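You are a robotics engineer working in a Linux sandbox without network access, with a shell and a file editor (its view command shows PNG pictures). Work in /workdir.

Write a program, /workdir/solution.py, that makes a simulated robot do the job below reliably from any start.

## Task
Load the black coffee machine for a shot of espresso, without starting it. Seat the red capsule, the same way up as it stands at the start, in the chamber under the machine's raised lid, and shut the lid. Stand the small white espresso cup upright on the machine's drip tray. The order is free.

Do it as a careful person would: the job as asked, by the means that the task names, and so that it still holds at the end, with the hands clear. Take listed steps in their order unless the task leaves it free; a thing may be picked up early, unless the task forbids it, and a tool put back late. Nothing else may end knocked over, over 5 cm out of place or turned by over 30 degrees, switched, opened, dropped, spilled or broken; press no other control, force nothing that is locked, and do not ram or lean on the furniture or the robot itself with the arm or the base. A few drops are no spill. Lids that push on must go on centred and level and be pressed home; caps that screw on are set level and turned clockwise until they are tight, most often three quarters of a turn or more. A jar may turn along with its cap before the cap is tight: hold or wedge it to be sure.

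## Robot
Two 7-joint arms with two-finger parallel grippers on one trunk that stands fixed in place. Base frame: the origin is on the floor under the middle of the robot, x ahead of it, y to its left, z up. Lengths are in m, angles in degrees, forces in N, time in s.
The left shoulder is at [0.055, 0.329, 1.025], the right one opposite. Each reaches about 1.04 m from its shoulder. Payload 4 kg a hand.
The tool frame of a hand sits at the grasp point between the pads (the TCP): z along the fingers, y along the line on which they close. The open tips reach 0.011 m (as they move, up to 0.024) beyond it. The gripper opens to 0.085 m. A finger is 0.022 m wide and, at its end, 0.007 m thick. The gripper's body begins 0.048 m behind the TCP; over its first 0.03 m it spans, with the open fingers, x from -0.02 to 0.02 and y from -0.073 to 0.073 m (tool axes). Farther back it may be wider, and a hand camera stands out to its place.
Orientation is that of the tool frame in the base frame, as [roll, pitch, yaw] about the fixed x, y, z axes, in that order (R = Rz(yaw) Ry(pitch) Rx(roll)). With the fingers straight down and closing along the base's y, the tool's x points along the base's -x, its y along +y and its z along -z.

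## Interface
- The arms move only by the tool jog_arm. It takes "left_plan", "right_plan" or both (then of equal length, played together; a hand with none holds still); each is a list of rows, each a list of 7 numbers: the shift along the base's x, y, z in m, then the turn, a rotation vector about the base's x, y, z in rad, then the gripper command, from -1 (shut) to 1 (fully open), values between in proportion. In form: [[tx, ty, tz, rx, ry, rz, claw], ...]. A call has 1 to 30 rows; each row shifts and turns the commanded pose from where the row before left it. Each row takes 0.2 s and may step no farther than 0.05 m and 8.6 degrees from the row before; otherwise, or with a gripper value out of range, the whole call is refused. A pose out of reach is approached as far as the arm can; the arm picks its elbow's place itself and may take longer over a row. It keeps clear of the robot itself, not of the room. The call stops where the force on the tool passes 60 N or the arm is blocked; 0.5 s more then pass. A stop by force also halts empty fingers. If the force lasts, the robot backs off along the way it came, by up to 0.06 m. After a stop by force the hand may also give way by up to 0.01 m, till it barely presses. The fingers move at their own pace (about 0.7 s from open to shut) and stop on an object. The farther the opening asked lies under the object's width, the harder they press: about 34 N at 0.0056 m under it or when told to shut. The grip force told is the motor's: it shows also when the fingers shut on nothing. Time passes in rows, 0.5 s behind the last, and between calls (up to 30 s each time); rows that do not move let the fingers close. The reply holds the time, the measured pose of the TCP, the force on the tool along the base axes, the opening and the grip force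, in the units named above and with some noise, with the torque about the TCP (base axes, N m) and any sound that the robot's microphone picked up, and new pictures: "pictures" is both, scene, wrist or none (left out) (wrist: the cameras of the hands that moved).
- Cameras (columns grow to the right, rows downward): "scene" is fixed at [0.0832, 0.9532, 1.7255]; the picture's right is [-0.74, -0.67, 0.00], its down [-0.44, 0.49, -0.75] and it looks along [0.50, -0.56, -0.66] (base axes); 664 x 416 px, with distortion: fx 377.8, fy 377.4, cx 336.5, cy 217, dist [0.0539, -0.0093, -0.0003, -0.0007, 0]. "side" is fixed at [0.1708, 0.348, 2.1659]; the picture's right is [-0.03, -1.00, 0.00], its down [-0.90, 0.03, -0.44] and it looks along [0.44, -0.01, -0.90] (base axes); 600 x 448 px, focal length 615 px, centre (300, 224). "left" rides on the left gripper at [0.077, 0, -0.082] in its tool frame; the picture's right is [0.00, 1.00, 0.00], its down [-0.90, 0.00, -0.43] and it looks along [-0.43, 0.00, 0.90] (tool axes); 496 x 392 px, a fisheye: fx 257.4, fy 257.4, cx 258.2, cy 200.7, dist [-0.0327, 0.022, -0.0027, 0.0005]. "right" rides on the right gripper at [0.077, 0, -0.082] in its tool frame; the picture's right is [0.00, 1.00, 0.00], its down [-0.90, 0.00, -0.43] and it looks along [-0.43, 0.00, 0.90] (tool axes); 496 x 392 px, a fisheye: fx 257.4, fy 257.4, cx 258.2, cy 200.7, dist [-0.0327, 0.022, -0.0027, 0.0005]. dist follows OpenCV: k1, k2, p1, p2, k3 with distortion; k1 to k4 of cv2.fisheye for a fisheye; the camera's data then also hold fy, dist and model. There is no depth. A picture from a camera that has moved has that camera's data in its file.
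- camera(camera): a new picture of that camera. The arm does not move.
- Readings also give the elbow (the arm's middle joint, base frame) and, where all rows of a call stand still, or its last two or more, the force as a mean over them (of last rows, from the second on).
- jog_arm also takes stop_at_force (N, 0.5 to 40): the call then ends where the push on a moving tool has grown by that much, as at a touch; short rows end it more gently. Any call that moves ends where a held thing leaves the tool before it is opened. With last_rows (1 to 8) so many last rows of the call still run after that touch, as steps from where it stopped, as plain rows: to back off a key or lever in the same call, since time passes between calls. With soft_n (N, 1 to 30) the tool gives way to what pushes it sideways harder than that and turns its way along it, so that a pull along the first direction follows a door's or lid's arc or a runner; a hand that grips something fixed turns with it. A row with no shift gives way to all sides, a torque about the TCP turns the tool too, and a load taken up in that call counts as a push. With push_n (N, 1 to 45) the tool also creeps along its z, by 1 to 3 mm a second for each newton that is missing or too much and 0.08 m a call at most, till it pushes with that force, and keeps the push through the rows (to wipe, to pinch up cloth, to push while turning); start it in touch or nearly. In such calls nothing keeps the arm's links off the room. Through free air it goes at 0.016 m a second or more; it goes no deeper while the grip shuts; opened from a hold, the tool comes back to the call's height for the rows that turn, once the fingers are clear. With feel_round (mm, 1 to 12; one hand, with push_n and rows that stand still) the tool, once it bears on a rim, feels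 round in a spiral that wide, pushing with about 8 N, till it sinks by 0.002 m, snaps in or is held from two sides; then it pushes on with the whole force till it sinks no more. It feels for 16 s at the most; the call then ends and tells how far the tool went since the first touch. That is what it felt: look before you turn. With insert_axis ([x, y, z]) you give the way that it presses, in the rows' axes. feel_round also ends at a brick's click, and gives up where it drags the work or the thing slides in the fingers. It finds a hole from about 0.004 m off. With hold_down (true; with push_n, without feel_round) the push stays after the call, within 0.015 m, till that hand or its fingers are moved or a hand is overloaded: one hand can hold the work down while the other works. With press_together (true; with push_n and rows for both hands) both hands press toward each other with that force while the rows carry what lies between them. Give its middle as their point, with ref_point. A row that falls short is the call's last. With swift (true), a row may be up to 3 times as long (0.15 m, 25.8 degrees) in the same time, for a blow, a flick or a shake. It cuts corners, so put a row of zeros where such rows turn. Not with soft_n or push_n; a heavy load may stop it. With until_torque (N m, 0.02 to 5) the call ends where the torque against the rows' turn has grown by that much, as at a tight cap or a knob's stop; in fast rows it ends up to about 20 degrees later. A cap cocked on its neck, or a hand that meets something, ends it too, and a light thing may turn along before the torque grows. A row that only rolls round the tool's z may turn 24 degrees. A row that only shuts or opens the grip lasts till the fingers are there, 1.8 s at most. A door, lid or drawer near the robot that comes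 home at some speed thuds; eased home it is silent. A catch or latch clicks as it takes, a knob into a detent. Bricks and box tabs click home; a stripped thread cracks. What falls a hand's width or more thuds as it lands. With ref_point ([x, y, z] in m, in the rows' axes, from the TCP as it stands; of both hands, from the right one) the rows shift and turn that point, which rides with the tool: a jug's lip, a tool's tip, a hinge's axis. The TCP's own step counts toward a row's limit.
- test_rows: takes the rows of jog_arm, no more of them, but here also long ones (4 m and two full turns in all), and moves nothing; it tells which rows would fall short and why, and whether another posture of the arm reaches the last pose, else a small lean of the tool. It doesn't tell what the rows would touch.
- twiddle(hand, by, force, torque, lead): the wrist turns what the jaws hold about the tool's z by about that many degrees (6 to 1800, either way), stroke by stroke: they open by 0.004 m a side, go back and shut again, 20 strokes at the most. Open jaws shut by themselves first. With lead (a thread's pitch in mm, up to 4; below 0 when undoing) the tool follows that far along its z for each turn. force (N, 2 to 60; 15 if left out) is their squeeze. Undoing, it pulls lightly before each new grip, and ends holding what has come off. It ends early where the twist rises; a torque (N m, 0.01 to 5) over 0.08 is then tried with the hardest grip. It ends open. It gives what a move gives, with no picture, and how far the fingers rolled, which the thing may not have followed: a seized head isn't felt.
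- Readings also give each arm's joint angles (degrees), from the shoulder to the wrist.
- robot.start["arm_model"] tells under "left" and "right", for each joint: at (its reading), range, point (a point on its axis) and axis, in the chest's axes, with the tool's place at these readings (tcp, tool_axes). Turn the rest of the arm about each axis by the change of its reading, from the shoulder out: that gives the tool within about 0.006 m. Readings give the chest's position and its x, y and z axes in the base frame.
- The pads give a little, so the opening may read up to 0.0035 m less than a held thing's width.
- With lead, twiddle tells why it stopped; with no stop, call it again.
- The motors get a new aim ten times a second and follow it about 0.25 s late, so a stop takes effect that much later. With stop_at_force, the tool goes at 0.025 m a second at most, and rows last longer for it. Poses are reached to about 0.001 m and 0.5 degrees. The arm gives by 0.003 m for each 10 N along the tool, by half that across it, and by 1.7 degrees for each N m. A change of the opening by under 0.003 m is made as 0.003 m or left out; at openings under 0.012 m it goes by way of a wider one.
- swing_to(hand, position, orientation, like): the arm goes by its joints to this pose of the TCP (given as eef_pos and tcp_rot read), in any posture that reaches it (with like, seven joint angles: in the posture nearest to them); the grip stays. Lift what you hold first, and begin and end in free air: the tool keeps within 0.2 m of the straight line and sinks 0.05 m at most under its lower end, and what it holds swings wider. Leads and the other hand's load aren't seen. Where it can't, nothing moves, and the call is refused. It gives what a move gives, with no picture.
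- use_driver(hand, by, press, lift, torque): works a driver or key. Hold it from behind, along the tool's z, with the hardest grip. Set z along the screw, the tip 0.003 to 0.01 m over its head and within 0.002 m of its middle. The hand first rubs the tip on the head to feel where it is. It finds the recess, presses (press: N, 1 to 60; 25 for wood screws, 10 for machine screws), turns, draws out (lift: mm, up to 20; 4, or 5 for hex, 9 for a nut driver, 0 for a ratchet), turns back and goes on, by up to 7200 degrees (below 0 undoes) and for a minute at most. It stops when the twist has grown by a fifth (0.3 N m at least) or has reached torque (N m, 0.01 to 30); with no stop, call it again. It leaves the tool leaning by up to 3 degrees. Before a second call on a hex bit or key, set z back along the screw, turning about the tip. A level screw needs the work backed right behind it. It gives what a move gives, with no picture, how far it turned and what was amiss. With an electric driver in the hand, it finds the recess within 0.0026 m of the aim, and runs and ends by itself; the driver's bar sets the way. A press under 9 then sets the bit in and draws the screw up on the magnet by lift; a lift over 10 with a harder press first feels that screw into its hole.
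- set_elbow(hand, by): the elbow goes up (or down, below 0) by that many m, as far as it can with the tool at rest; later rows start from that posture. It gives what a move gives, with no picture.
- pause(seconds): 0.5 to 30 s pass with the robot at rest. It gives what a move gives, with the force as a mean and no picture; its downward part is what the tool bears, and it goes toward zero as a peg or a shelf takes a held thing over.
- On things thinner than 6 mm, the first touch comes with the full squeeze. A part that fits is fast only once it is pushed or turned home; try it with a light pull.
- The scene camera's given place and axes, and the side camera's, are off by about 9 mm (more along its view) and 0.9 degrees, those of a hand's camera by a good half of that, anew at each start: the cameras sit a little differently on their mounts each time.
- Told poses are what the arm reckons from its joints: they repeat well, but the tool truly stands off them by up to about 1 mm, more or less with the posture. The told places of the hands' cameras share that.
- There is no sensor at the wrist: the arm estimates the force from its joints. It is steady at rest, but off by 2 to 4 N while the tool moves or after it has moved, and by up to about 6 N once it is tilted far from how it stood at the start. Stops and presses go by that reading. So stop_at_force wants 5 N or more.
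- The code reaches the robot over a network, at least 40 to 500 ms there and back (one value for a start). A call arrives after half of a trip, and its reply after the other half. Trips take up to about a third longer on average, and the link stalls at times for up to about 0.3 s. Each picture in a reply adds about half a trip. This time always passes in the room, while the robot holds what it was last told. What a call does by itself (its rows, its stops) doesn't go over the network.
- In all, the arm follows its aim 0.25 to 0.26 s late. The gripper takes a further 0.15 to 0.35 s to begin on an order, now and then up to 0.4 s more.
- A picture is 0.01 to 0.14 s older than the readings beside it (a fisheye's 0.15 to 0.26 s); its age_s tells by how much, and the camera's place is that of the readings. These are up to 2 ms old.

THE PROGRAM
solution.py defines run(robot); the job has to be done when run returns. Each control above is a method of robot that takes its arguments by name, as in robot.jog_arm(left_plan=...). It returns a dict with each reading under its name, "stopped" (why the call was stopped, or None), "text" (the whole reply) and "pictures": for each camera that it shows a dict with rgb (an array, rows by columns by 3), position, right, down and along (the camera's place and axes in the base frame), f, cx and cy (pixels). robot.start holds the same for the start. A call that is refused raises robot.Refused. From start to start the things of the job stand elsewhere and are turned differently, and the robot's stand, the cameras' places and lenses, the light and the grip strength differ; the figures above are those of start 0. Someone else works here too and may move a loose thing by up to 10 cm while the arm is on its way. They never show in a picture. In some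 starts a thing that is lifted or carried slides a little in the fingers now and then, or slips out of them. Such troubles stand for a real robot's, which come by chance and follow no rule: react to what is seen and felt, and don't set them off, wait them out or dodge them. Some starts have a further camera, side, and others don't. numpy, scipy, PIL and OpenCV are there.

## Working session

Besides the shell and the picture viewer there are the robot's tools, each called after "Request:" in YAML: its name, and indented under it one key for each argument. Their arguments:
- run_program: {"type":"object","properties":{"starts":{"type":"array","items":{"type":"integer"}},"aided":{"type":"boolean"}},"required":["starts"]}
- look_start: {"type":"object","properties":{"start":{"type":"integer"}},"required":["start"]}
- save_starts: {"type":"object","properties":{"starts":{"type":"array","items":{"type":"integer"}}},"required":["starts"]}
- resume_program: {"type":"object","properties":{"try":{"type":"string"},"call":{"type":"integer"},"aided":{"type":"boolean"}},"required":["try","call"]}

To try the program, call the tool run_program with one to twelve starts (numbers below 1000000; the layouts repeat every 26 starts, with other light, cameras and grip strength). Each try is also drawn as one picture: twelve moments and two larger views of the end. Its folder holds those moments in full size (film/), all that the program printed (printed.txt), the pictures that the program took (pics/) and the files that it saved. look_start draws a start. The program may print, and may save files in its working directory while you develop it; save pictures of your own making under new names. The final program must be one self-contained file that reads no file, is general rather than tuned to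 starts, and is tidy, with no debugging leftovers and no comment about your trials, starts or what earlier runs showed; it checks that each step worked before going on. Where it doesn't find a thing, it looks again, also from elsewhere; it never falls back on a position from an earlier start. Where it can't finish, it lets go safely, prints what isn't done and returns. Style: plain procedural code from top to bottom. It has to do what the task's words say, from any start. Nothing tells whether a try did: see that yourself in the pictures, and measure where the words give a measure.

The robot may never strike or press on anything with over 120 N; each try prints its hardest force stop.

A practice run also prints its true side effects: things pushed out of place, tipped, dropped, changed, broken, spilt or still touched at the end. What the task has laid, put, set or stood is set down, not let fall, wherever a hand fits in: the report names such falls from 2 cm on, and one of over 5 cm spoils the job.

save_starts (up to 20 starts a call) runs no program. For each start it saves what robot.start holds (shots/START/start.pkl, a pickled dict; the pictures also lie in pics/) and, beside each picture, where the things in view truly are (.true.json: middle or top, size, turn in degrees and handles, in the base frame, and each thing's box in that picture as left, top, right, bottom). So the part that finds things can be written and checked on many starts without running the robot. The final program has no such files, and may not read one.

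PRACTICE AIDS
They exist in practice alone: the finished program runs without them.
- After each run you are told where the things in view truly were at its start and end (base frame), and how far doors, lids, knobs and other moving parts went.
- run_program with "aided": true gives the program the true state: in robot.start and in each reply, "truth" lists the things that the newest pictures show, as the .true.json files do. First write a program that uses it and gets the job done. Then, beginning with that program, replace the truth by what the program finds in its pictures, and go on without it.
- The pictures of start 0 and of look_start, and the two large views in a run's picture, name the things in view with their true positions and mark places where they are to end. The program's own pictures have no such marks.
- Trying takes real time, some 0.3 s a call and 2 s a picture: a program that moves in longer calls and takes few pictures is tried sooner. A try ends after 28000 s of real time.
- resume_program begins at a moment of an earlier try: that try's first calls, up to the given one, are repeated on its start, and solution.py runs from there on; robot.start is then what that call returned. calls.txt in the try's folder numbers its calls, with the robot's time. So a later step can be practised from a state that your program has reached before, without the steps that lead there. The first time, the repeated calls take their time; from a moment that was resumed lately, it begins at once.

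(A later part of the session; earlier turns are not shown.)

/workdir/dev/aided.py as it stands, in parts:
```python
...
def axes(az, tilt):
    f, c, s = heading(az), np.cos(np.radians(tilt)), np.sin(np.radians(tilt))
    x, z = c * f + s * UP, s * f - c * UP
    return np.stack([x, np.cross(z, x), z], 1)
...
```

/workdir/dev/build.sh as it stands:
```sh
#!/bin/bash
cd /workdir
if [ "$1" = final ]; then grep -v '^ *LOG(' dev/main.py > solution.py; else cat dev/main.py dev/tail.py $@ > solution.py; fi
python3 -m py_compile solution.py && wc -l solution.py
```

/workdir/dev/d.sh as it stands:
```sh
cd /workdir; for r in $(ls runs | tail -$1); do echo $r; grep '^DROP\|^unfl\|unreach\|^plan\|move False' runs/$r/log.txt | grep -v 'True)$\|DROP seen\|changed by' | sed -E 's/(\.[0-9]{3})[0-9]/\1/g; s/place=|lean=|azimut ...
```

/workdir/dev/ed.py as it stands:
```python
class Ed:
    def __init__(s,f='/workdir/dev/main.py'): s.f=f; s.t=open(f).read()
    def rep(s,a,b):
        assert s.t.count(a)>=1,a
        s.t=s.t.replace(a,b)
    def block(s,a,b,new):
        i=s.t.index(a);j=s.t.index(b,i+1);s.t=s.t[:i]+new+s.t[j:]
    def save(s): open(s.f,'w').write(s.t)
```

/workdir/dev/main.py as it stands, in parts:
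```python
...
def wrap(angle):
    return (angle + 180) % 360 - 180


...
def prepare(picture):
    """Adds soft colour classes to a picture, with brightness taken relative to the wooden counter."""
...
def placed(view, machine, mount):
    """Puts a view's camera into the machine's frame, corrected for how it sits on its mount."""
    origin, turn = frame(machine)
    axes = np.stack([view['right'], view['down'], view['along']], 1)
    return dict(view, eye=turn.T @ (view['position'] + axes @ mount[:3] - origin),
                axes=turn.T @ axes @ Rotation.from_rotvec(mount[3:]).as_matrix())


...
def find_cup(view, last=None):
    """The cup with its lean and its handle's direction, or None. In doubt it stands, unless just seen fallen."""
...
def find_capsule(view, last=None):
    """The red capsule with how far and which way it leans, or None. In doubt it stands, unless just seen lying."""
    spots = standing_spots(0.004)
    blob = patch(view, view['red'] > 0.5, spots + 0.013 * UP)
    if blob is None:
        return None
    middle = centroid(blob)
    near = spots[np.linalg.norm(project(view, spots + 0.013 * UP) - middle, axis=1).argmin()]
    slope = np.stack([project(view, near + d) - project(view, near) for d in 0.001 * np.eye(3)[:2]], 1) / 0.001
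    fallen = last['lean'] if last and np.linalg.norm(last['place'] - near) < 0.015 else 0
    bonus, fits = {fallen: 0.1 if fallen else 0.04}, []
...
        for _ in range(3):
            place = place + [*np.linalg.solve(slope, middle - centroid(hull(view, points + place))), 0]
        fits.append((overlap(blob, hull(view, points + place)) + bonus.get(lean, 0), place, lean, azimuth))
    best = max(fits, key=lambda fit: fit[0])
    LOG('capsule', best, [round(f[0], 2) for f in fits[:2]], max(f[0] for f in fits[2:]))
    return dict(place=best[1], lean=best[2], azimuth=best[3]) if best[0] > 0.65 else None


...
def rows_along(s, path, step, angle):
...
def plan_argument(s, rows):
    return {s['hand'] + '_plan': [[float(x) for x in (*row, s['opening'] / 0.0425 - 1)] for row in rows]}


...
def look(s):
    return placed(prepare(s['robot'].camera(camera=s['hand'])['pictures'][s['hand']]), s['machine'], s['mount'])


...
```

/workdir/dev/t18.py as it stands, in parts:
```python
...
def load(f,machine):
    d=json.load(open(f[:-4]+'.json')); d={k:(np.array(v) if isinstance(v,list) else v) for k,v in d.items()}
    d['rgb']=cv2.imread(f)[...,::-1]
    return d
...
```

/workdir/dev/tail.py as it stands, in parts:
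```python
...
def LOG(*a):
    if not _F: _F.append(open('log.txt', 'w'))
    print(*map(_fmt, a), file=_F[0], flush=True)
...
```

Request:
run_program:
  starts: [513,514]
  aided: true

```text
start 513: the program ran to its end; ended at 572 s after 346 calls; force stops 0; side effects: none; picture: runs/041_start513/film.png
truly, at the start (base frame, m): coffee capsule middle [0.652, 0.516, 0.933], turned 140.0 degrees; capsule chamber top [0.821, 0.38, 1.11], turned 0.0 degrees; capsule lid middle [0.857, 0.38, 1.195], turned to 62.0 degrees (shut 0.0, open 80.0); espresso cup middle [0.584, 0.153, 0.949], turned 109.0 degrees; coffee machine drip tray top [0.812, 0.38, 0.936], turned 0.0 degrees; hob four zone key middle [0.624, -0.355, 0.926], slid to -0.0 (shut 0.0, open 0.002); hob three zone key middle [0.624, -0.315, 0.926], slid to -0.0 (shut 0.0, open 0.002); hob two zone key middle [0.624, -0.275, 0.926], slid to -0.0 (shut 0.0, open 0.002); hob one zone key middle [0.624, -0.235, 0.926], slid to -0.0 (shut 0.0, open 0.002); hob plus key middle [0.624, -0.175, 0.926], slid to -0.0 (shut 0.0, open 0.002); oven temperature dial middle [0.564, -0.375, 0.82], turned to 0.0 degrees (shut 0.0, open 260.0); hob minus key middle [0.624, -0.135, 0.926], slid to -0.0 (shut 0.0, open 0.002); tap spout middle [0.279, 1.017, 1.192], turned to 0.0 degrees (shut 0.0, open 60.0); hob power key middle [0.624, -0.095, 0.926], slid to -0.0 (shut 0.0, open 0.002)
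truly, at the end (base frame, m): coffee capsule middle [0.613, 0.225, 0.936], turned 14.0 degrees; capsule chamber top [0.821, 0.38, 1.11], turned 0.0 degrees; capsule lid middle [0.857, 0.38, 1.195], turned to 62.0 degrees (shut 0.0, open 80.0); espresso cup middle [0.791, 0.389, 0.965], turned 150.0 degrees; coffee machine drip tray top [0.812, 0.38, 0.936], turned 0.0 degrees; coffee capsule middle [0.645, 0.32, 0.933], turned 0.0 degrees; used capsule pot middle [0.8, 0.245, 0.995], turned 0.0 degrees; kitchen roll middle [0.93, 0.2, 1.04], turned 0.0 degrees; kitchen roll holder middle [0.93, 0.2, 1.057], turned 0.0 degrees; oven mode dial middle [0.564, -0.035, 0.82], turned to 0.0 degrees (shut 0.0, open 270.0); hob four zone key middle [0.624, -0.355, 0.926], slid to -0.0 (shut 0.0, open 0.002); hob three zone key middle [0.624, -0.315, 0.926], slid to -0.0 (shut 0.0, open 0.002); hob power key middle [0.624, -0.095, 0.926], slid to -0.0 (shut 0.0, open 0.002); hob two zone key middle [0.624, -0.275, 0.926], slid to -0.0 (shut 0.0, open 0.002); hob one zone key middle [0.624, -0.235, 0.926], slid to -0.0 (shut 0.0, open 0.002); capsule coffee machine middle [0.933, 0.38, 1.03], turned -90.0 degrees
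truly, parts that move: capsule lid turns from 0 (shut) to 80 (open) degrees: 62 at the start, 62 to 62 on the way, 62 at the end; hob four zone key slides from 0 (shut) to 2 (open) mm: -0 at the start, -0 to -0 on the way, -0 at the end; hob three zone key slides from 0 (shut) to 2 (open) mm: -0 at the start, -0 to -0 on the way, -0 at the end; hob two zone key slides from 0 (shut) to 2 (open) mm: -0 at the start, -0 to -0 on the way, -0 at the end; hob one zone key slides from 0 (shut) to 2 (open) mm: -0 at the start, -0 to -0 on the way, -0 at the end; hob plus key slides from 0 (shut) to 2 (open) mm: -0 at the start, -0 to -0 on the way, -0 at the end; oven temperature dial turns from 0 (shut) to 260 (open) degrees: 0 at the start, 0 to 0 on the way, 0 at the end; hob minus key slides from 0 (shut) to 2 (open) mm: -0 at the start, -0 to -0 on the way, -0 at the end
The capsule is not in the hand; looking for it again.
The capsule is not in the hand; looking for it again.

start 514: the program crashed; ended at 460 s after 272 calls; force stops 0; side effects: none; picture: runs/041_start514/film.png
truly, at the start (base frame, m): coffee capsule middle [0.779, -0.214, 0.933], turned 152.0 degrees; capsule chamber top [0.814, -0.347, 1.11], turned -45.0 degrees; capsule lid middle [0.839, -0.372, 1.195], turned to 62.0 degrees (shut 0.0, open 80.0); espresso cup middle [0.542, -0.445, 0.949], turned 170.0 degrees; coffee machine drip tray top [0.808, -0.341, 0.936], turned -45.0 degrees; hob power key middle [0.339, -0.544, 0.926], slid to -0.0 (shut 0.0, open 0.002); hob minus key middle [0.31, -0.572, 0.926], slid to -0.0 (shut 0.0, open 0.002); oven mode dial middle [0.338, -0.459, 0.82], turned to 0.0 degrees (shut 0.0, open 270.0); coffee capsule middle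 [0.647, -0.265, 0.933], turned -45.0 degrees; hob plus key middle [0.282, -0.6, 0.926], slid to -0.0 (shut 0.0, open 0.002); used capsule pot middle [0.704, -0.428, 0.995], turned -45.0 degrees; hob one zone key middle [0.24, -0.643, 0.926], slid to -0.0 (shut 0.0, open 0.002); hob two zone key middle [0.211, -0.671, 0.926], slid to -0.0 (shut 0.0, open 0.002)
truly, at the end (base frame, m): coffee capsule middle [0.746, -0.286, 0.936], turned -101.0 degrees; capsule chamber top [0.814, -0.347, 1.11], turned -45.0 degrees; capsule lid middle [0.839, -0.372, 1.195], turned to 62.0 degrees (shut 0.0, open 80.0); espresso cup middle [0.588, -0.451, 0.949], turned 171.0 degrees; coffee machine drip tray top [0.808, -0.341, 0.936], turned -45.0 degrees; coffee capsule middle [0.647, -0.265, 0.933], turned -45.0 degrees; used capsule pot middle [0.704, -0.428, 0.995], turned -45.0 degrees; microwave power dial middle [0.945, -0.13, 1.114], turned to 180.0 degrees (shut 0.0, open 180.0); coffee key middle [0.884, -0.417, 1.137], slid to -0.0 (shut 0.0, open 0.002); microwave timer dial middle [0.945, -0.13, 1.017], turned to -0.0 degrees (shut 0.0, open 300.0); capsule coffee machine middle [0.893, -0.426, 1.03], turned -135.0 degrees; kitchen roll middle [0.764, -0.552, 1.04], turned -45.0 degrees; kitchen roll holder middle [0.764, -0.552, 1.057], turned -45.0 degrees
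truly, parts that move: capsule lid turns from 0 (shut) to 80 (open) degrees: 62 at the start, 62 to 62 on the way, 62 at the end; hob power key slides from 0 (shut) to 2 (open) mm: -0 at the start, -0 to -0 on the way, -0 at the end; hob minus key slides from 0 (shut) to 2 (open) mm: -0 at the start, -0 to -0 on the way, -0 at the end; oven mode dial turns from 0 (shut) to 270 (open) degrees: 0 at the start, 0 to 0 on the way, 0 at the end; hob plus key slides from 0 (shut) to 2 (open) mm: -0 at the start, -0 to -0 on the way, -0 at the end; hob one zone key slides from 0 (shut) to 2 (open) mm: -0 at the start, -0 to -0 on the way, -0 at the end; hob two zone key slides from 0 (shut) to 2 (open) mm: -0 at the start, -0 to -0 on the way, -0 at the end; microwave power dial turns from 0 (shut) to 180 (open) degrees: 180 at the start, 180 to 180 on the way, 180 at the end
Traceback (most recent call last):
  File "solution.py", line 1182, in run
    if not survey(s, 'capsule'): LOG('DROP gone', red_truth(s)); return
           ~~~~~~^^^^^^^^^^^^^^
  File "solution.py", line 724, in survey
    if not travel(s, pose([x, y, 1.21], s['front'] + turn, tilt)):
           ~~~~~~^^^^^^^^^^^^^^^^^^^^^^^^^^^^^^^^^^^^^^^^^^^^^^^^
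  File "solution.py", line 613, in travel
    if move(s, way):
       ~~~~^^^^^^^^
  File "solution.py", line 1134, in move
    ok = _move(s, path, *a, **k); r = s['reading']; h = s['hand']
  File "solution.py", line 496, in move
    if not all(jog(s, rows[i:i + 26], **stops) for i in range(0, len(rows), 26)):
           ~~~^^^^^^^^^^^^^^^^^^^^^^^^^^^^^^^^^^^^^^^^^^^^^^^^^^^^^^^^^^^^^^^^^^
  File "solution.py", line 496, in <genexpr>
    if not all(jog(s, rows[i:i + 26], **stops) for i in range(0, len(rows), 26)):
               ~~~^^^^^^^^^^^^^^^^^^^^^^^^^^^^
  File "solution.py", line 486, in jog
    s['reading'] = s['robot'].jog_arm(**plan_argument(s, rows), **stops)
                   ~~~~~~~~~~~~~~~~~~^^^^^^^^^^^^^^^^^^^^^^^^^^^^^^^^^^^
Refused: row 1 steps farther than a row can; nothing moved
```

```bash
cd /workdir && bash dev/d.sh 2
```

```text
041_start513
  1   unreachable [-0.101,0.054,0.965,-140.557,-15.0]
  1 DROP -> ([-0.221,0.008,0.936] 100) -65
  1 plan capsule {[-0.220,0.005,0.92] 100 -60} ([-0.216,-0.001,0.947,-60.0,-10.0] [-0.166,0.059,0.953,1.653,63.0] False)
  1 DROP stood True ([-0.161,0.06,0.933] 0)
  1   move False [-0.172,0.056,0.994,10.0,57.0] err [0.3,0.0,-3.4,-0.2,0.0] 5 (left hand): the held thing left the tool; the comman [-143,-
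  1 DROP pick failed
  1 DROP -> ([-0.194,-0.164,0.936] 100) -84
  2 plan capsule {[-0.196,-0.162,0.92] 100 170} ([-0.201,-0.162,0.950,170.0,5.0] [-0.167,0.059,0.953,1.653,66.0] False)
  1 DROP stood True ([-0.164,0.06,0.933] 0)
  1 DROP -> ([-0.203,-0.179,0.936] 100) 119
  1 DROP no plan {[-0.202,-0.181,0.92] 100 110} False
  1 DROP cup True
  1 plan capsule {[-0.202,-0.180,0.92] 100 110} ([-0.205,-0.172,0.947,110.0,-10.0] [-0.166,0.059,0.953,1.653,63.0] False)
  1 DROP stood True ([-0.164,0.06,0.933] 0)
  1 DROP -> ([-0.129,0.001,0.936] 100) -139
  1 unflipped (84.9 42.2 148.5 108.5 119.1 -84.6 -122.3) (-86.3 -36.1 -37.2 106.9 -55.4 71.8 50.2)
  1 plan capsule {[-0.128,-0.001,0.92] 100 -140} ([-0.141,-0.011,0.947,40.0,60.0] [-0.206,0.060,0.960,1.653,-10.0] False)
  1 DROP stood True ([-0.208,0.055,0.933] 0)
  1   move False [-0.219,0.052,0.994,10.0,57.0] err [-0.3,-0.0,0.3,0.1,0.1] 6 (left hand): the held thing left the tool; the comman [-138,-
  1 DROP pick failed
  1 DROP -> ([-0.12,0.065,0.936] 100) -135
  1 plan capsule {[-0.121,0.062,0.92] 100 -130} ([-0.131,0.050,0.947,50.0,60.0] [-0.206,0.060,0.960,1.653,-10.0] False)
  1 DROP stood True ([-0.206,0.062,0.933] 0)
  1 DROP -> ([-0.152,0.03,0.936] 100) -51
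  1 plan capsule {[-0.152,0.027,0.92] 100 -60} ([-0.147,0.020,0.947,-60.0,-10.0] [-0.166,0.059,0.953,1.653,63.0] False)
  1 DROP stood True ([-0.161,0.064,0.933] 0)
  1   unreachable [-0.098,0.103,0.965,129.206,-15.0]
  1 DROP -> ([-0.201,0.078,0.935] 100) 143
  1 plan capsule {[-0.201,0.075,0.92] 100 140} ([-0.214,0.085,0.947,-40.0,60.0] [-0.206,0.060,0.960,1.653,-10.0] False)
  1 DROP stood True ([-0.215,0.06,0.933] 0)
  1 DROP -> ([-0.208,-0.154,0.936] 100) -55
041_start514
  1 DROP -> ([-0.175,-0.2,0.936] 100) 183
  1 plan capsule {[-0.173,-0.201,0.92] 100 -180} ([-0.189,-0.201,0.947,0.0,60.0] [-0.206,-0.178,0.960,19.532,-10.0] False)
  1 DROP stood True ([-0.205,-0.18,0.933] 0)
  1 DROP -> ([-0.159,0.03,0.936] 100) -144
  2   move False [-0.36,-0.06,1.21,19.532,45.0] err [120.3,58.4,-129.1,-104.1,-41.1]  [18,44,2,33,4,102,-145] (-0.6 -2.8 -1.3) 0.085 124.7 
  1 plan capsule {[-0.158,0.025,0.92] 100 -160} ([-0.173,0.020,0.947,20.0,60.0] [-0.206,-0.178,0.960,19.532,-10.0] False)
  1 DROP stood True ([-0.215,-0.179,0.933] 0)
  5 plan capsule {[-0.219,-0.177,0.92] 100 -170} ([-0.235,-0.179,0.947,10.0,60.0] [-0.206,-0.178,0.960,19.532,-10.0] False)
  1 DROP pick failed
  1 DROP -> ([-0.18,0.021,0.936] 100) 185
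  1 plan capsule {[-0.178,0.019,0.92] 100 -170} ([-0.193,0.016,0.947,10.0,60.0] [-0.206,-0.178,0.960,19.532,-10.0] False)
  1 DROP stood True ([-0.208,-0.178,0.933] 0)
  1 DROP -> ([-0.123,0.04,0.936] 100) 189
  1 plan capsule {[-0.121,0.038,0.92] 100 -170} ([-0.137,0.035,0.947,10.0,60.0] [-0.206,-0.178,0.960,19.532,-10.0] False)
  1 DROP stood True ([-0.212,-0.18,0.933] 0)
  1 DROP -> ([-0.157,-0.166,0.936] 100) 168
  1 plan capsule {[-0.155,-0.167,0.92] 100 170} ([-0.171,-0.165,0.947,-10.0,60.0] [-0.206,-0.178,0.960,19.532,-10.0] False)
  1 DROP stood True ([-0.213,-0.181,0.933] 0)
  5 plan capsule {[-0.217,-0.178,0.92] 100 -170} ([-0.232,-0.181,0.947,10.0,60.0] [-0.206,-0.178,0.960,19.532,-10.0] False)
  1 DROP pick failed
  1 DROP -> ([-0.092,-0.004,0.936] 100) -150
  1   move False [-0.36,-0.06,1.21,19.532,45.0] err [114.1,18.5,-91.0,-73.7,-33.2]  [23,34,6,47,11,95,-116] (-0.4 -1.4 -1.5) 0.085 459.7 
```

```bash
cd /workdir && tail -4 runs/041_start514/calls.txt | cut -c1-200; grep -n '' runs/041_start514/log.txt | sed -n '/DROP stood True (\[-0.215/,/DROP pick failed/p' | cut -c1-190 | grep -v 'white\|teal\|grip 0.0\|:cup' | sed -E 's/\(cham.*//' | head -34; tail -5 runs/041_start514/log.txt | cut -c1-250
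```

```text
268 451.7 s camera
269 453.7 s jog_arm
270 457.8 s jog_arm
271 459.7 s jog_arm
103:DROP stood True ([-0.215,-0.179,0.933] 0)
105:  move True [-0.36,-0.06,1.21,19.532,45.0] err [-0.5,0.8,-0.1,-0.1,0.0]  [26,12,-28,80,50,81,-83] (-1.0 0.2 -1.6) 0.0851 159.6 
106:  look 15 survey (capsule [-0.2148,-0.179,0.92] -177 0) 
110:capsule (0.8685 [-0.2197,-0.1772,0.92] 100 -170) (0.86 0.77) 0.8685
111:DROP seen {place=[-0.2197,-0.1772,0.92] lean=100 azimuth=-170} ([-0.215,-0.179,0.933] 0)
113:plan capsule {place=[-0.2197,-0.1772,0.92] lean=100 azimuth=-170} ([-0.2354,-0.1799,0.9477,10.0,60.0] [-0.2062,-0.1787,0.9607,19.5325,-10.0] False)
114:  move True [-0.252,-0.183,0.998,10.0,60.0] err [0.5,-0.0,-0.4,-0.1,-0.2]  [22,20,-20,130,87,63,-144] (-1.7 -0.7 -1.6) 0.0601 165.5 
115:  look 16 look_for (capsule [-0.2148,-0.179,0.92] -177 0) 
116:capsule (0.9517 [-0.2148,-0.1797,0.92] 100 10) (0.95 0.8) 0.9517
117:plan capsule {place=[-0.2148,-0.1797,0.92] lean=100 azimuth=10} ([-0.2067,-0.1783,0.9472,10.0,-10.0] [-0.1662,0.0578,0.9537,19.5325,63.0] False)
118:  move True [-0.203,-0.178,0.997,10.0,-10.0] err [0.3,-0.6,0.5,-0.2,0.1]  [-24,37,-39,71,15,85,-47] (-0.2 -0.5 -1.4) 0.0601 169.4 
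119:  look 17 look_for (capsule [-0.2148,-0.179,0.92] -177 0) 
120:capsule (0.9582 [-0.2055,-0.1802,0.92] 100 -60) (0.9 0.79) 0.9582
121:plan capsule {place=[-0.2055,-0.1802,0.92] lean=100 azimuth=-60} ([-0.2014,-0.1873,0.9472,-60.0,-10.0] [-0.1662,0.0578,0.9537,19.5325,63.0] False)
122:  move True [-0.2,-0.19,0.997,-60.0,-10.0] err [0.7,0.1,0.3,0.1,-0.0]  [-24,26,-26,84,1,68,-104] (-1.4 -0.3 -1.4) 0.0601 173.3 
123:  look 18 look_for (capsule [-0.2148,-0.179,0.92] -177 0) 
124:capsule (0.9583 [-0.2111,-0.1892,0.92] 100 -120) (0.91 0.8) 0.9583
125:plan capsule {place=[-0.2111,-0.1892,0.92] lean=100 azimuth=-120} ([-0.2152,-0.1963,0.9472,-120.0,-10.0] [-0.1662,0.0578,0.9537,19.5325,63.0] False)
126:  move True [-0.217,-0.199,0.997,-120.0,-10.0] err [-0.7,0.5,-0.0,0.2,-0.0]  [-12,17,-12,96,1,56,-164] (0.4 0.3 -0.6) 0.0601 177.0 
127:  look 19 look_for (capsule [-0.2148,-0.179,0.92] -177 0) 
128:capsule (0.9563 [-0.2161,-0.1829,0.92] 100 70) (0.92 0.8) 0.9563
129:plan capsule {place=[-0.2161,-0.1829,0.92] lean=100 azimuth=70} ([-0.2133,-0.1752,0.9472,70.0,-10.0] [-0.1662,0.0578,0.9537,19.5325,63.0] False)
130:  move True [-0.212,-0.172,0.997,70.0,-10.0] err [-1.0,0.5,-0.0,0.0,0.1]  [-22,41,-51,70,31,92,-1] (-0.6 -1.2 -1.9) 0.0601 185.5 
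131:  look 20 look_for (capsule [-0.2148,-0.179,0.92] -177 0) 
132:capsule (0.9597 [-0.2094,-0.172,0.92] 100 10) (0.93 0.8) 0.9597
133:DROP pick failed
  grip 0.06 0.0604 0.0 
  move True [-0.095,-0.017,1.003,-150.276,-15.2] err [0.8,0.1,-0.8,0.0,0.0]  [30,53,70,54,-51,81,-174] (-1.6 -0.3 -2.8) 0.0604 451.5 
DROP from [-0.0947,-0.0172,1.0027,-150.2764,-15.2002] -> ([-0.092,-0.004,0.936] 100) -150
  grip 0.085 0.0851 0.0 
  move False [-0.36,-0.06,1.21,19.532,45.0] err [114.1,18.5,-91.0,-73.7,-33.2]  [23,34,6,47,11,95,-116] (-0.4 -1.4 -1.5) 0.0851 459.7 
```

```bash
cd /workdir/dev && cat > t25.py <<'EOF'
import pickle, numpy as np, glob, types
src=open('main.py').read().replace("    best = max(fits, key=lambda fit: fit[0])\n    LOG('capsule'","    RAW[:]=[(f[0]-bonus.get(f[2],0),*f[1:]) for f in fits]\n    best = max(fits, key=lambda fit: fit[0])\n    LOG('capsule'")
m=types.ModuleType('m'); m.LOG=lambda *a:None; m.RAW=[]; exec(src, m.__dict__)
out=[]
for f in sorted(glob.glob('../runs/0[234]*/pics.pkl')):
    try: P=pickle.load(open(f,'rb'))
    except Exception: continue
    for i,p in enumerate(P):
        t=[t for t in p['truth'] if t[0]=='capsule' and t[1][2]<.95]
        if not t or p['tag'] not in('survey','look_for','pick_up'): continue
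        if p['tag']!='survey' and np.linalg.norm(p['here'][:2]-t[0][1][:2])>.06: continue
        m.RAW[:]=[]; m.find_capsule(m.placed(m.prepare(p['pic']),p['machine'],p['mount']))
        if m.RAW: out.append((f[8:20],i,p['tag'],t[0],list(m.RAW),p['here']))
pickle.dump(out,open('t25.pkl','wb')); print(len(out))
EOF
python3 t25.py; cat > t26.py <<'EOF'
import pickle, numpy as np
D=pickle.load(open('t25.pkl','rb')); wrap=lambda a:(a+180)%360-180
for tag in ('survey','close'):
  for tilt in (0,100):
    d=np.array([max(f[0] for f in R[2:])-R[0][0] for _,_,g,t,R,_ in D if (g=='survey')==(tag=='survey') and abs(t[3]-tilt)<8])
    print(tag,tilt,len(d),np.percentile(d,[0,1,5,25,50,75,95,99,100]).round(3))
def sim(stand,anyb,sameb,standk):
    errs=[]; last=None; run=None
    for r,i,g,t,R,h in D:
        if g=='survey' or r!=run: last=None
        run=r
        def bonus(f):
            if last and last[2]: return (anyb+sameb*(abs(wrap(f[3]-last[3]))<25)) if f[2]==last[2] else standk*(f[2]==0)
            return stand*(f[2]==0)
        last=max(R,key=lambda f:f[0]+bonus(f))
        if abs(last[2]-t[3])>10: errs.append((r[:3]+r[9:],i,g[:1],t[3],last[2]))
    return errs
for a in ((.04,.1,0,0),(.04,.05,.05,0),(.05,.05,.05,0),(.05,.03,.07,0),(.05,0,.14,.05),(.06,.03,.07,0)):
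    e=sim(*a); print(a,len(e),e[:14])
EOF
python3 t26.py
```

```text
481
survey 0 98 [-0.07  -0.065 -0.053 -0.043 -0.032 -0.014  0.046  0.055  0.066]
survey 100 73 [-0.045 -0.021  0.021  0.058  0.08   0.107  0.147  0.158  0.167]
close 0 189 [-0.134 -0.131 -0.127 -0.12  -0.113 -0.108 -0.092 -0.043 -0.042]
close 100 116 [0.005 0.012 0.028 0.069 0.092 0.105 0.131 0.157 0.163]
(0.04, 0.1, 0, 0) 30 [('02615/', 15, 's', 100, 0), ('02615/', 16, 's', 100, 0), ('02615/', 21, 's', 100, 0), ('02623/', 6, 's', 100, 0), ('02714/', 3, 's', 0, 100), ('02714/', 19, 's', 100, 0), ('02714/', 44, 's', 100, 0), ('02723/', 15, 's', 0, 100), ('02723/', 22, 's', 0, 100), ('02723/', 26, 's', 100, 0), ('02723/', 28, 's', 100, 0), ('02723/', 30, 's', 100, 0), ('02723/', 32, 's', 100, 0), ('0274/p', 24, 's', 100, 0)]
(0.04, 0.05, 0.05, 0) 19 [('02615/', 15, 's', 100, 0), ('02615/', 16, 's', 100, 0), ('02615/', 21, 's', 100, 0), ('02623/', 6, 's', 100, 0), ('02714/', 3, 's', 0, 100), ('02714/', 19, 's', 100, 0), ('02714/', 44, 's', 100, 0), ('02723/', 15, 's', 0, 100), ('02723/', 22, 's', 0, 100), ('02723/', 26, 's', 100, 0), ('02723/', 28, 's', 100, 0), ('02723/', 30, 's', 100, 0), ('02723/', 32, 's', 100, 0), ('0274/p', 24, 's', 100, 0)]
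(0.05, 0.05, 0.05, 0) 21 [('02614/', 6, 's', 180, 0), ('02615/', 15, 's', 100, 0), ('02615/', 16, 's', 100, 0), ('02615/', 21, 's', 100, 0), ('02623/', 6, 's', 100, 0), ('02714/', 3, 's', 0, 100), ('02714/', 19, 's', 100, 0), ('02714/', 44, 's', 100, 0), ('02723/', 22, 's', 0, 100), ('02723/', 26, 's', 100, 0), ('02723/', 28, 's', 100, 0), ('02723/', 30, 's', 100, 0), ('02723/', 32, 's', 100, 0), ('0274/p', 18, 's', 100, 0)]
(0.05, 0.03, 0.07, 0) 21 [('02614/', 6, 's', 180, 0), ('02615/', 15, 's', 100, 0), ('02615/', 16, 's', 100, 0), ('02615/', 21, 's', 100, 0), ('02623/', 6, 's', 100, 0), ('02714/', 3, 's', 0, 100), ('02714/', 19, 's', 100, 0), ('02714/', 44, 's', 100, 0), ('02723/', 22, 's', 0, 100), ('02723/', 26, 's', 100, 0), ('02723/', 28, 's', 100, 0), ('02723/', 30, 's', 100, 0), ('02723/', 32, 's', 100, 0), ('0274/p', 18, 's', 100, 0)]
(0.05, 0, 0.14, 0.05) 21 [('02614/', 6, 's', 180, 0), ('02615/', 15, 's', 100, 0), ('02615/', 16, 's', 100, 0), ('02615/', 21, 's', 100, 0), ('02623/', 6, 's', 100, 0), ('02714/', 3, 's', 0, 100), ('02714/', 19, 's', 100, 0), ('02714/', 44, 's', 100, 0), ('02723/', 22, 's', 0, 100), ('02723/', 26, 's', 100, 0), ('02723/', 28, 's', 100, 0), ('02723/', 30, 's', 100, 0), ('02723/', 32, 's', 100, 0), ('0274/p', 18, 's', 100, 0)]
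(0.06, 0.03, 0.07, 0) 26 [('02614/', 6, 's', 180, 0), ('02614/', 33, 's', 100, 0), ('02615/', 15, 's', 100, 0), ('02615/', 16, 's', 100, 0), ('02615/', 21, 's', 100, 0), ('02623/', 6, 's', 100, 0), ('02714/', 19, 's', 100, 0), ('02714/', 44, 's', 100, 0), ('02723/', 26, 's', 100, 0), ('02723/', 28, 's', 100, 0), ('02723/', 30, 's', 100, 0), ('02723/', 32, 's', 100, 0), ('0274/p', 18, 's', 100, 0), ('0274/p', 24, 's', 100, 0)]
```

```bash
cd /workdir/dev && cat > /tmp/e6.py <<'EOF'
from ed import Ed
e=Ed()
e.rep('''def find_capsule(view, last=None):
    """The red capsule with how far and which way it leans, or None. In doubt it stands, unless just seen lying."""''',
'''def find_capsule(view):
    """The red capsule with how far and which way it leans, or None. From afar, in doubt, it stands."""''')
e.rep("""    fallen = last['lean'] if last and np.linalg.norm(last['place'] - near) < 0.015 else 0
    bonus, fits = {fallen: 0.1 if fallen else 0.04}, []
""","""    bonus, fits = np.interp(np.linalg.norm(near - view['eye']), [0.22, 0.32], [-0.01, 0.04]), []
""")
e.rep("+ bonus.get(lean, 0), place","+ bonus * (lean == 0), place")
e.rep("    return (find_cup if name == 'cup' else find_capsule)(look(s), s[name])","    return find_cup(look(s), s['cup']) if name == 'cup' else find_capsule(look(s))")
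e.rep("""def rows_along(s, path, step, angle):
""",'''def rows_along(s, path, step, angle):
    """Shifts and turns that follow a path. The first is split if a blocked move has left the hand askew."""
''')
e.rep("""        rows.append([*(next_point - point), *Rotation.from_matrix(next_axes @ axes.T).as_rotvec()])
""","""        row = np.r_[next_point - point, Rotation.from_matrix(next_axes @ axes.T).as_rotvec()]
        parts = int(np.degrees(np.linalg.norm(row[3:])) / (1.3 * angle)) + 1
        rows += [row / parts] * parts
""")
e.save()
EOF
PYTHONPATH=. python3 /tmp/e6.py; cat > t27.py <<'EOF'
import pickle, numpy as np, glob, types
m=types.ModuleType('m'); m.LOG=lambda *a:None; exec(open('main.py').read(), m.__dict__)
from collections import Counter
C=Counter(); E=[]; dist=[]
for f in sorted(glob.glob('../runs/0[234]*/pics.pkl')):
    try: P=pickle.load(open(f,'rb'))
    except Exception: continue
    for i,p in enumerate(P):
        if p['tag'] not in('survey','look_for','pick_up'): continue
        t=[t for t in p['truth'] if t[0]=='capsule' and t[1][2]<.95]
        if p['truth'] and not t: continue
        v=m.placed(m.prepare(p['pic']),p['machine'],p['mount']); r=m.find_capsule(v)
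        if r is None or p['tag']!='survey' and np.linalg.norm(p['here'][:2]-r['place'][:2])>.06: continue
        k=(p['tag']=='survey', t[0][3] if t else None, r['lean']); C[k]+=1; dist.append((k[0],np.linalg.norm(r['place']-v['eye'])))
        if not t and r['lean'] or not k[0] and t and abs(k[1]-k[2])>10: E.append((f[8:20],i,p['tag']))
print(sorted(C.items(),key=str)); print(E); d=np.array(dist); print([np.percentile(d[d[:,0]==k,1],[0,50,100]).round(3) for k in (0,1)])
EOF
python3 t27.py
```

```text
[((False, 0, 0), 189), ((False, 100, 100), 112), ((False, 180, 180), 2), ((False, None, 0), 137), ((False, None, 100), 21), ((True, 0, 0), 91), ((True, 0, 100), 7), ((True, 100, 0), 12), ((True, 100, 100), 61), ((True, 180, 180), 3), ((True, None, 0), 44), ((True, None, 100), 3)]
[('023_start144', 9, 'survey'), ('023_start144', 10, 'look_for'), ('023_start144', 11, 'look_for'), ('023_start144', 13, 'look_for'), ('023_start144', 14, 'look_for'), ('023_start144', 15, 'look_for'), ('023_start144', 16, 'survey'), ('023_start144', 17, 'look_for'), ('023_start144', 18, 'look_for'), ('023_start144', 25, 'look_for'), ('023_start144', 26, 'look_for'), ('023_start144', 27, 'look_for'), ('023_start144', 29, 'look_for'), ('023_start144', 30, 'look_for'), ('023_start144', 31, 'look_for'), ('023_start144', 33, 'look_for'), ('023_start144', 34, 'look_for'), ('023_start144', 35, 'look_for'), ('023_start144', 37, 'look_for'), ('023_start144', 38, 'look_for'), ('023_start144', 39, 'look_for'), ('023_start144', 40, 'survey'), ('023_start144', 41, 'look_for'), ('023_start144', 42, 'look_for')]
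[array([0.126, 0.177, 0.208]), array([0.419, 0.465, 0.589])]
```

```bash
cd /workdir/dev && cat > /tmp/e7.py <<'EOF'
from ed import Ed
e=Ed()
e.rep("""    s['reading'] = s['robot'].jog_arm(**plan_argument(s, rows), **stops)
""","""    try:
        s['reading'] = s['robot'].jog_arm(**plan_argument(s, rows), **stops)
    except s['robot'].Refused:
        return False
""")
e.save()
EOF
PYTHONPATH=. python3 /tmp/e7.py; cd ..; bash dev/build.sh final; awk 'length>120' solution.py; grep -n 'LOG' solution.py; python3 -m pyflakes solution.py 2>&1 | head; cp dev/main.py dev/main_v042.py; cp solution.py dev/final_v042.py; diff dev/final_v034.py solution.py | grep '^>' | cut -c3- | head -150
```

```text
1107 solution.py
python3.13: No module named pyflakes
PARTS = {'cup': [CUP], 'capsule': [(0.018, 0.011, 0.026), (0.018, 0.0143, 0.019)]}
LYING = {'cup': 85, 'capsule': 100}  # How far the axis leans when the thing lies on its side.
PROPPED = 19                         # How far the cup leans when it rests on its handle.
ON_SURFACE = [0.01, 0.01, 1e-5]      # How freely a thing's place is fitted when its height is known.
def leaning(name, lean, azimuth):
    """Points of a thing that rests with its middle over the origin, its top leaning toward an azimuth."""
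    points = solid(*PARTS[name]) - PARTS[name][0][2] / 2 * UP
    points = Rotation.from_rotvec(np.radians(lean) * heading(azimuth + 90)).apply(points)
    return points - points[:, 2].min() * UP


def lying_cup(view, place):
    """The cup on its side near a place, with the direction of its mouth. Also gives the share that agrees."""
    azimuth, lean = 0, LYING['cup']
    for turns in (np.arange(-180, 180, 10), np.array([0, -3, 3, -6, 6])):
        fits = [(*fit_round(view, view['blue'], leaning('cup', lean, a), place, ON_SURFACE, (16, 6, 3)), a)
                for a in azimuth + turns]
        place, agree, azimuth = max(fits, key=lambda fit: fit[1])
    return dict(place=place, lean=lean, azimuth=wrap(azimuth)), agree


    """The cup with its lean and its handle's direction, or None. In doubt it stands, unless just seen fallen."""
    fits = [fit_round(view, view['blue'], solid(CUP), guess, ON_SURFACE) for guess in guesses]
    handle = handle_azimuth(view, foot, last['azimuth'] if unmoved else None)
    rated = [(dict(place=foot, lean=0, azimuth=handle), agree)]
    if agree < 0.85:
        place, agree = fit_round(view, view['blue'], leaning('cup', PROPPED, handle), foot, ON_SURFACE)
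        fallen = [(dict(place=place, lean=PROPPED, azimuth=handle), agree), *(lying_cup(view, g) for g in guesses[:2])]
        rated += [(cup, agree + (0.2 if last and last['lean'] == cup['lean'] else -0.13)) for cup, agree in fallen]
    cup, agree = max(rated, key=lambda fit: fit[1])
    return cup if agree >= 0.55 else None
def find_capsule(view):
    """The red capsule with how far and which way it leans, or None. From afar, in doubt, it stands."""
    bonus, fits = np.interp(np.linalg.norm(near - view['eye']), [0.22, 0.32], [-0.01, 0.04]), []
    for lean, azimuth in [(0, 0), (180, 0)] + [(LYING['capsule'], a) for a in range(-180, 180, 10)]:
        points, place = leaning('capsule', lean, azimuth), near
        fits.append((overlap(blob, hull(view, points + place)) + bonus * (lean == 0), place, lean, azimuth))
    """Shifts and turns that follow a path. The first is split if a blocked move has left the hand askew."""
        row = np.r_[next_point - point, Rotation.from_matrix(next_axes @ axes.T).as_rotvec()]
        parts = int(np.degrees(np.linalg.norm(row[3:])) / (1.3 * angle)) + 1
        rows += [row / parts] * parts
    try:
        s['reading'] = s['robot'].jog_arm(**plan_argument(s, rows), **stops)
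    except s['robot'].Refused:
        return False
def bulk(name, thing):
    """Balls that cover a loose thing: middle and radius."""
    if name == 'capsule':
        balls = [(0.014 * UP, 0.018)]
    elif thing['lean']:
        balls = [(0.03 * UP, 0.055)]
    else:
        balls = [(0.03 * UP, 0.031), (0.028 * UP + 0.045 * heading(thing['azimuth']), 0.023)]
    return [(thing['place'] + middle, radius) for middle, radius in balls]


        upright = [(*foot[:2], CUP[1], foot[2] + CUP[2]), (*handle[:2], 0.017, foot[2] + 0.05)]
        known += [(*foot[:2], 0.066, foot[2] + 0.062)] if s['cup']['lean'] else upright
def swing(s, goal, **posture):
    """Goes to a pose by the arm's joints. Only for high in free air, before the counter's edge."""
        s['reading'] = s['robot'].swing_to(hand=s['hand'], position=point.tolist(), orientation=angles.tolist(),
                                           **posture)
def travel(s, goal):
    """Takes the empty hand to a pose high in free air, changing the arm's posture if that is needed."""
    way = route(here(s), goal, hand_balls(s['opening']), posts(s))
    if way is None:
        return False
    if move(s, way):
        return True
    return not s['reading']['stopped'] and here(s)[0] < -0.28 and here(s)[2] > 1.15 and swing(s, goal)


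def unflip_wrist(s):
    """Goes back to the posture that the arm first had at this pose, if a wide turn has bent the wrist over."""
    joints = list(s['reading'][s['hand'] + '_joint angles'])
    s['posture'] = s['posture'] or joints
    if joints[5] * s['posture'][5] < 0:
        swing(s, here(s), like=s['posture'])


    return find_cup(look(s), s['cup']) if name == 'cup' else find_capsule(look(s))
            unflip_wrist(s)
    others, empty, rated = posts(s, name), hand_balls(OPENING[name]), []
        load = [[*((middle - grasp[:3]) @ hand_axes(*grasp[3:])), radius] for middle, radius in bulk(name, s[name])]
        room_to_open = room if last else clearance(ending[-1:], empty, others)
        clear = min(room, room_to_open, clearance(ending[:1], balls, others)) > 0.003
        lifted = shifted(grasp, 0.043 * UP)
def ways_to_counter(s, name, holds):
    """Options that turn a fallen thing toward upright, or move one that is hemmed in into the open.

    A hold is its cost, a point up the thing's axis, its place on the pads, the azimuth, the tilt before and after.
    """
    place, lean, towards = (s[name][key] for key in ('place', 'lean', 'azimuth'))
    foot = place + leaning(name, lean, towards)[:60].mean(0)
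    axis = np.cos(np.radians(lean)) * UP + np.sin(np.radians(lean)) * heading(towards)
    options = []
    for spot in free_spots(s, name):
        helps = np.linalg.norm(spot - shoulder(s)) < 0.66 and np.linalg.norm(spot - place) > 0.04
        for cost, along, on_pads, azimuth, tilt, final_tilt in holds:
            point, turned = foot + along * axis, tilt != final_tilt
            target = spot + (max(along, 0.018) if turned else point[2] - place[2]) * UP
            goal = pose(target - hand_axes(s['front'], final_tilt) @ on_pads, s['front'], final_tilt)
            ending = [shifted(goal, 0.05 * UP), shifted(goal, 0.01 * UP), goal]
            for wound in azimuth + np.array([-360, 0, 360]):
                if (turned or helps) and abs(wound) < np.interp(tilt, [5, 57], [250, 100]):
                    options.append((cost, pose(point - hand_axes(wound, tilt) @ on_pads, wound, tilt), ending, False))
    return options


def changed(name, before, after):
            or abs(wrap(after['azimuth'] - before['azimuth'])) > (21 if name == 'capsule' else 9))
        if changed(name, before, seen):
def capsule_holds(capsule):
    """Holds for a capsule that is hemmed in, lies on its side or stands on its head."""
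    towards, lying = capsule['azimuth'], capsule['lean'] == LYING['capsule']
    if lying:
        holds += [(0, 0.008, edge, towards, -10, 63), (15, 0.008, edge, towards, 5, 66),
                  (30, 0.008, edge, towards, 15, 70),
                  (0, 0.009, tip, towards + 180, 60, -10), (15, 0.009, tip, towards + 180, 66, 6)]
        if capsule['lean'] == 0:
        elif lying:
    return direct or first_workable(s, 'capsule', ways_to_counter(s, 'capsule', capsule_holds(s['capsule'])))
    return cup['lean'] == 0 and z > TRAY_TOP - 0.003 and -0.032 < x < 0.01 and abs(y) < 0.015
def cup_holds(cup):
    """Holds for a fallen cup. One on its side is taken by the rim, which keeps the fingertips off the handle."""
    face, tip, corner, towards = [0, 0, 0.005], [0, 0, 0.014], [-0.004, 0, 0.012], cup['azimuth']
    if cup['lean'] == PROPPED:
        return [(0, 0.05, face, towards + turn, tilt, tilt + PROPPED * np.cos(np.radians(turn)))
                for turn in (-35, 0, 35, 145, 180, 215) for tilt in (20, 50)]
    return [(0, 0.055, tip, towards, -10, 75), (20, 0.055, tip, towards, 5, 75), (90, 0.055, corner, towards, 20, 77),
            (0, 0.057, corner, towards + 180, 68, -17), (20, 0.057, corner, towards + 180, 68, -2),
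            (90, 0.057, corner, towards + 180, 45, -15),
            (300, 0.055, corner, towards, 40, 40), (300, 0.055, corner, towards + 180, 30, 30)]


def ways_to_tray(s):
    return options


def plan_cup(s):
    options = ways_to_counter(s, 'cup', cup_holds(s['cup'])) if s['cup']['lean'] else ways_to_tray(s)
    for _ in range(8):
             posture=None, failed=[], neighbours=[], cup=None, capsule=None,
```

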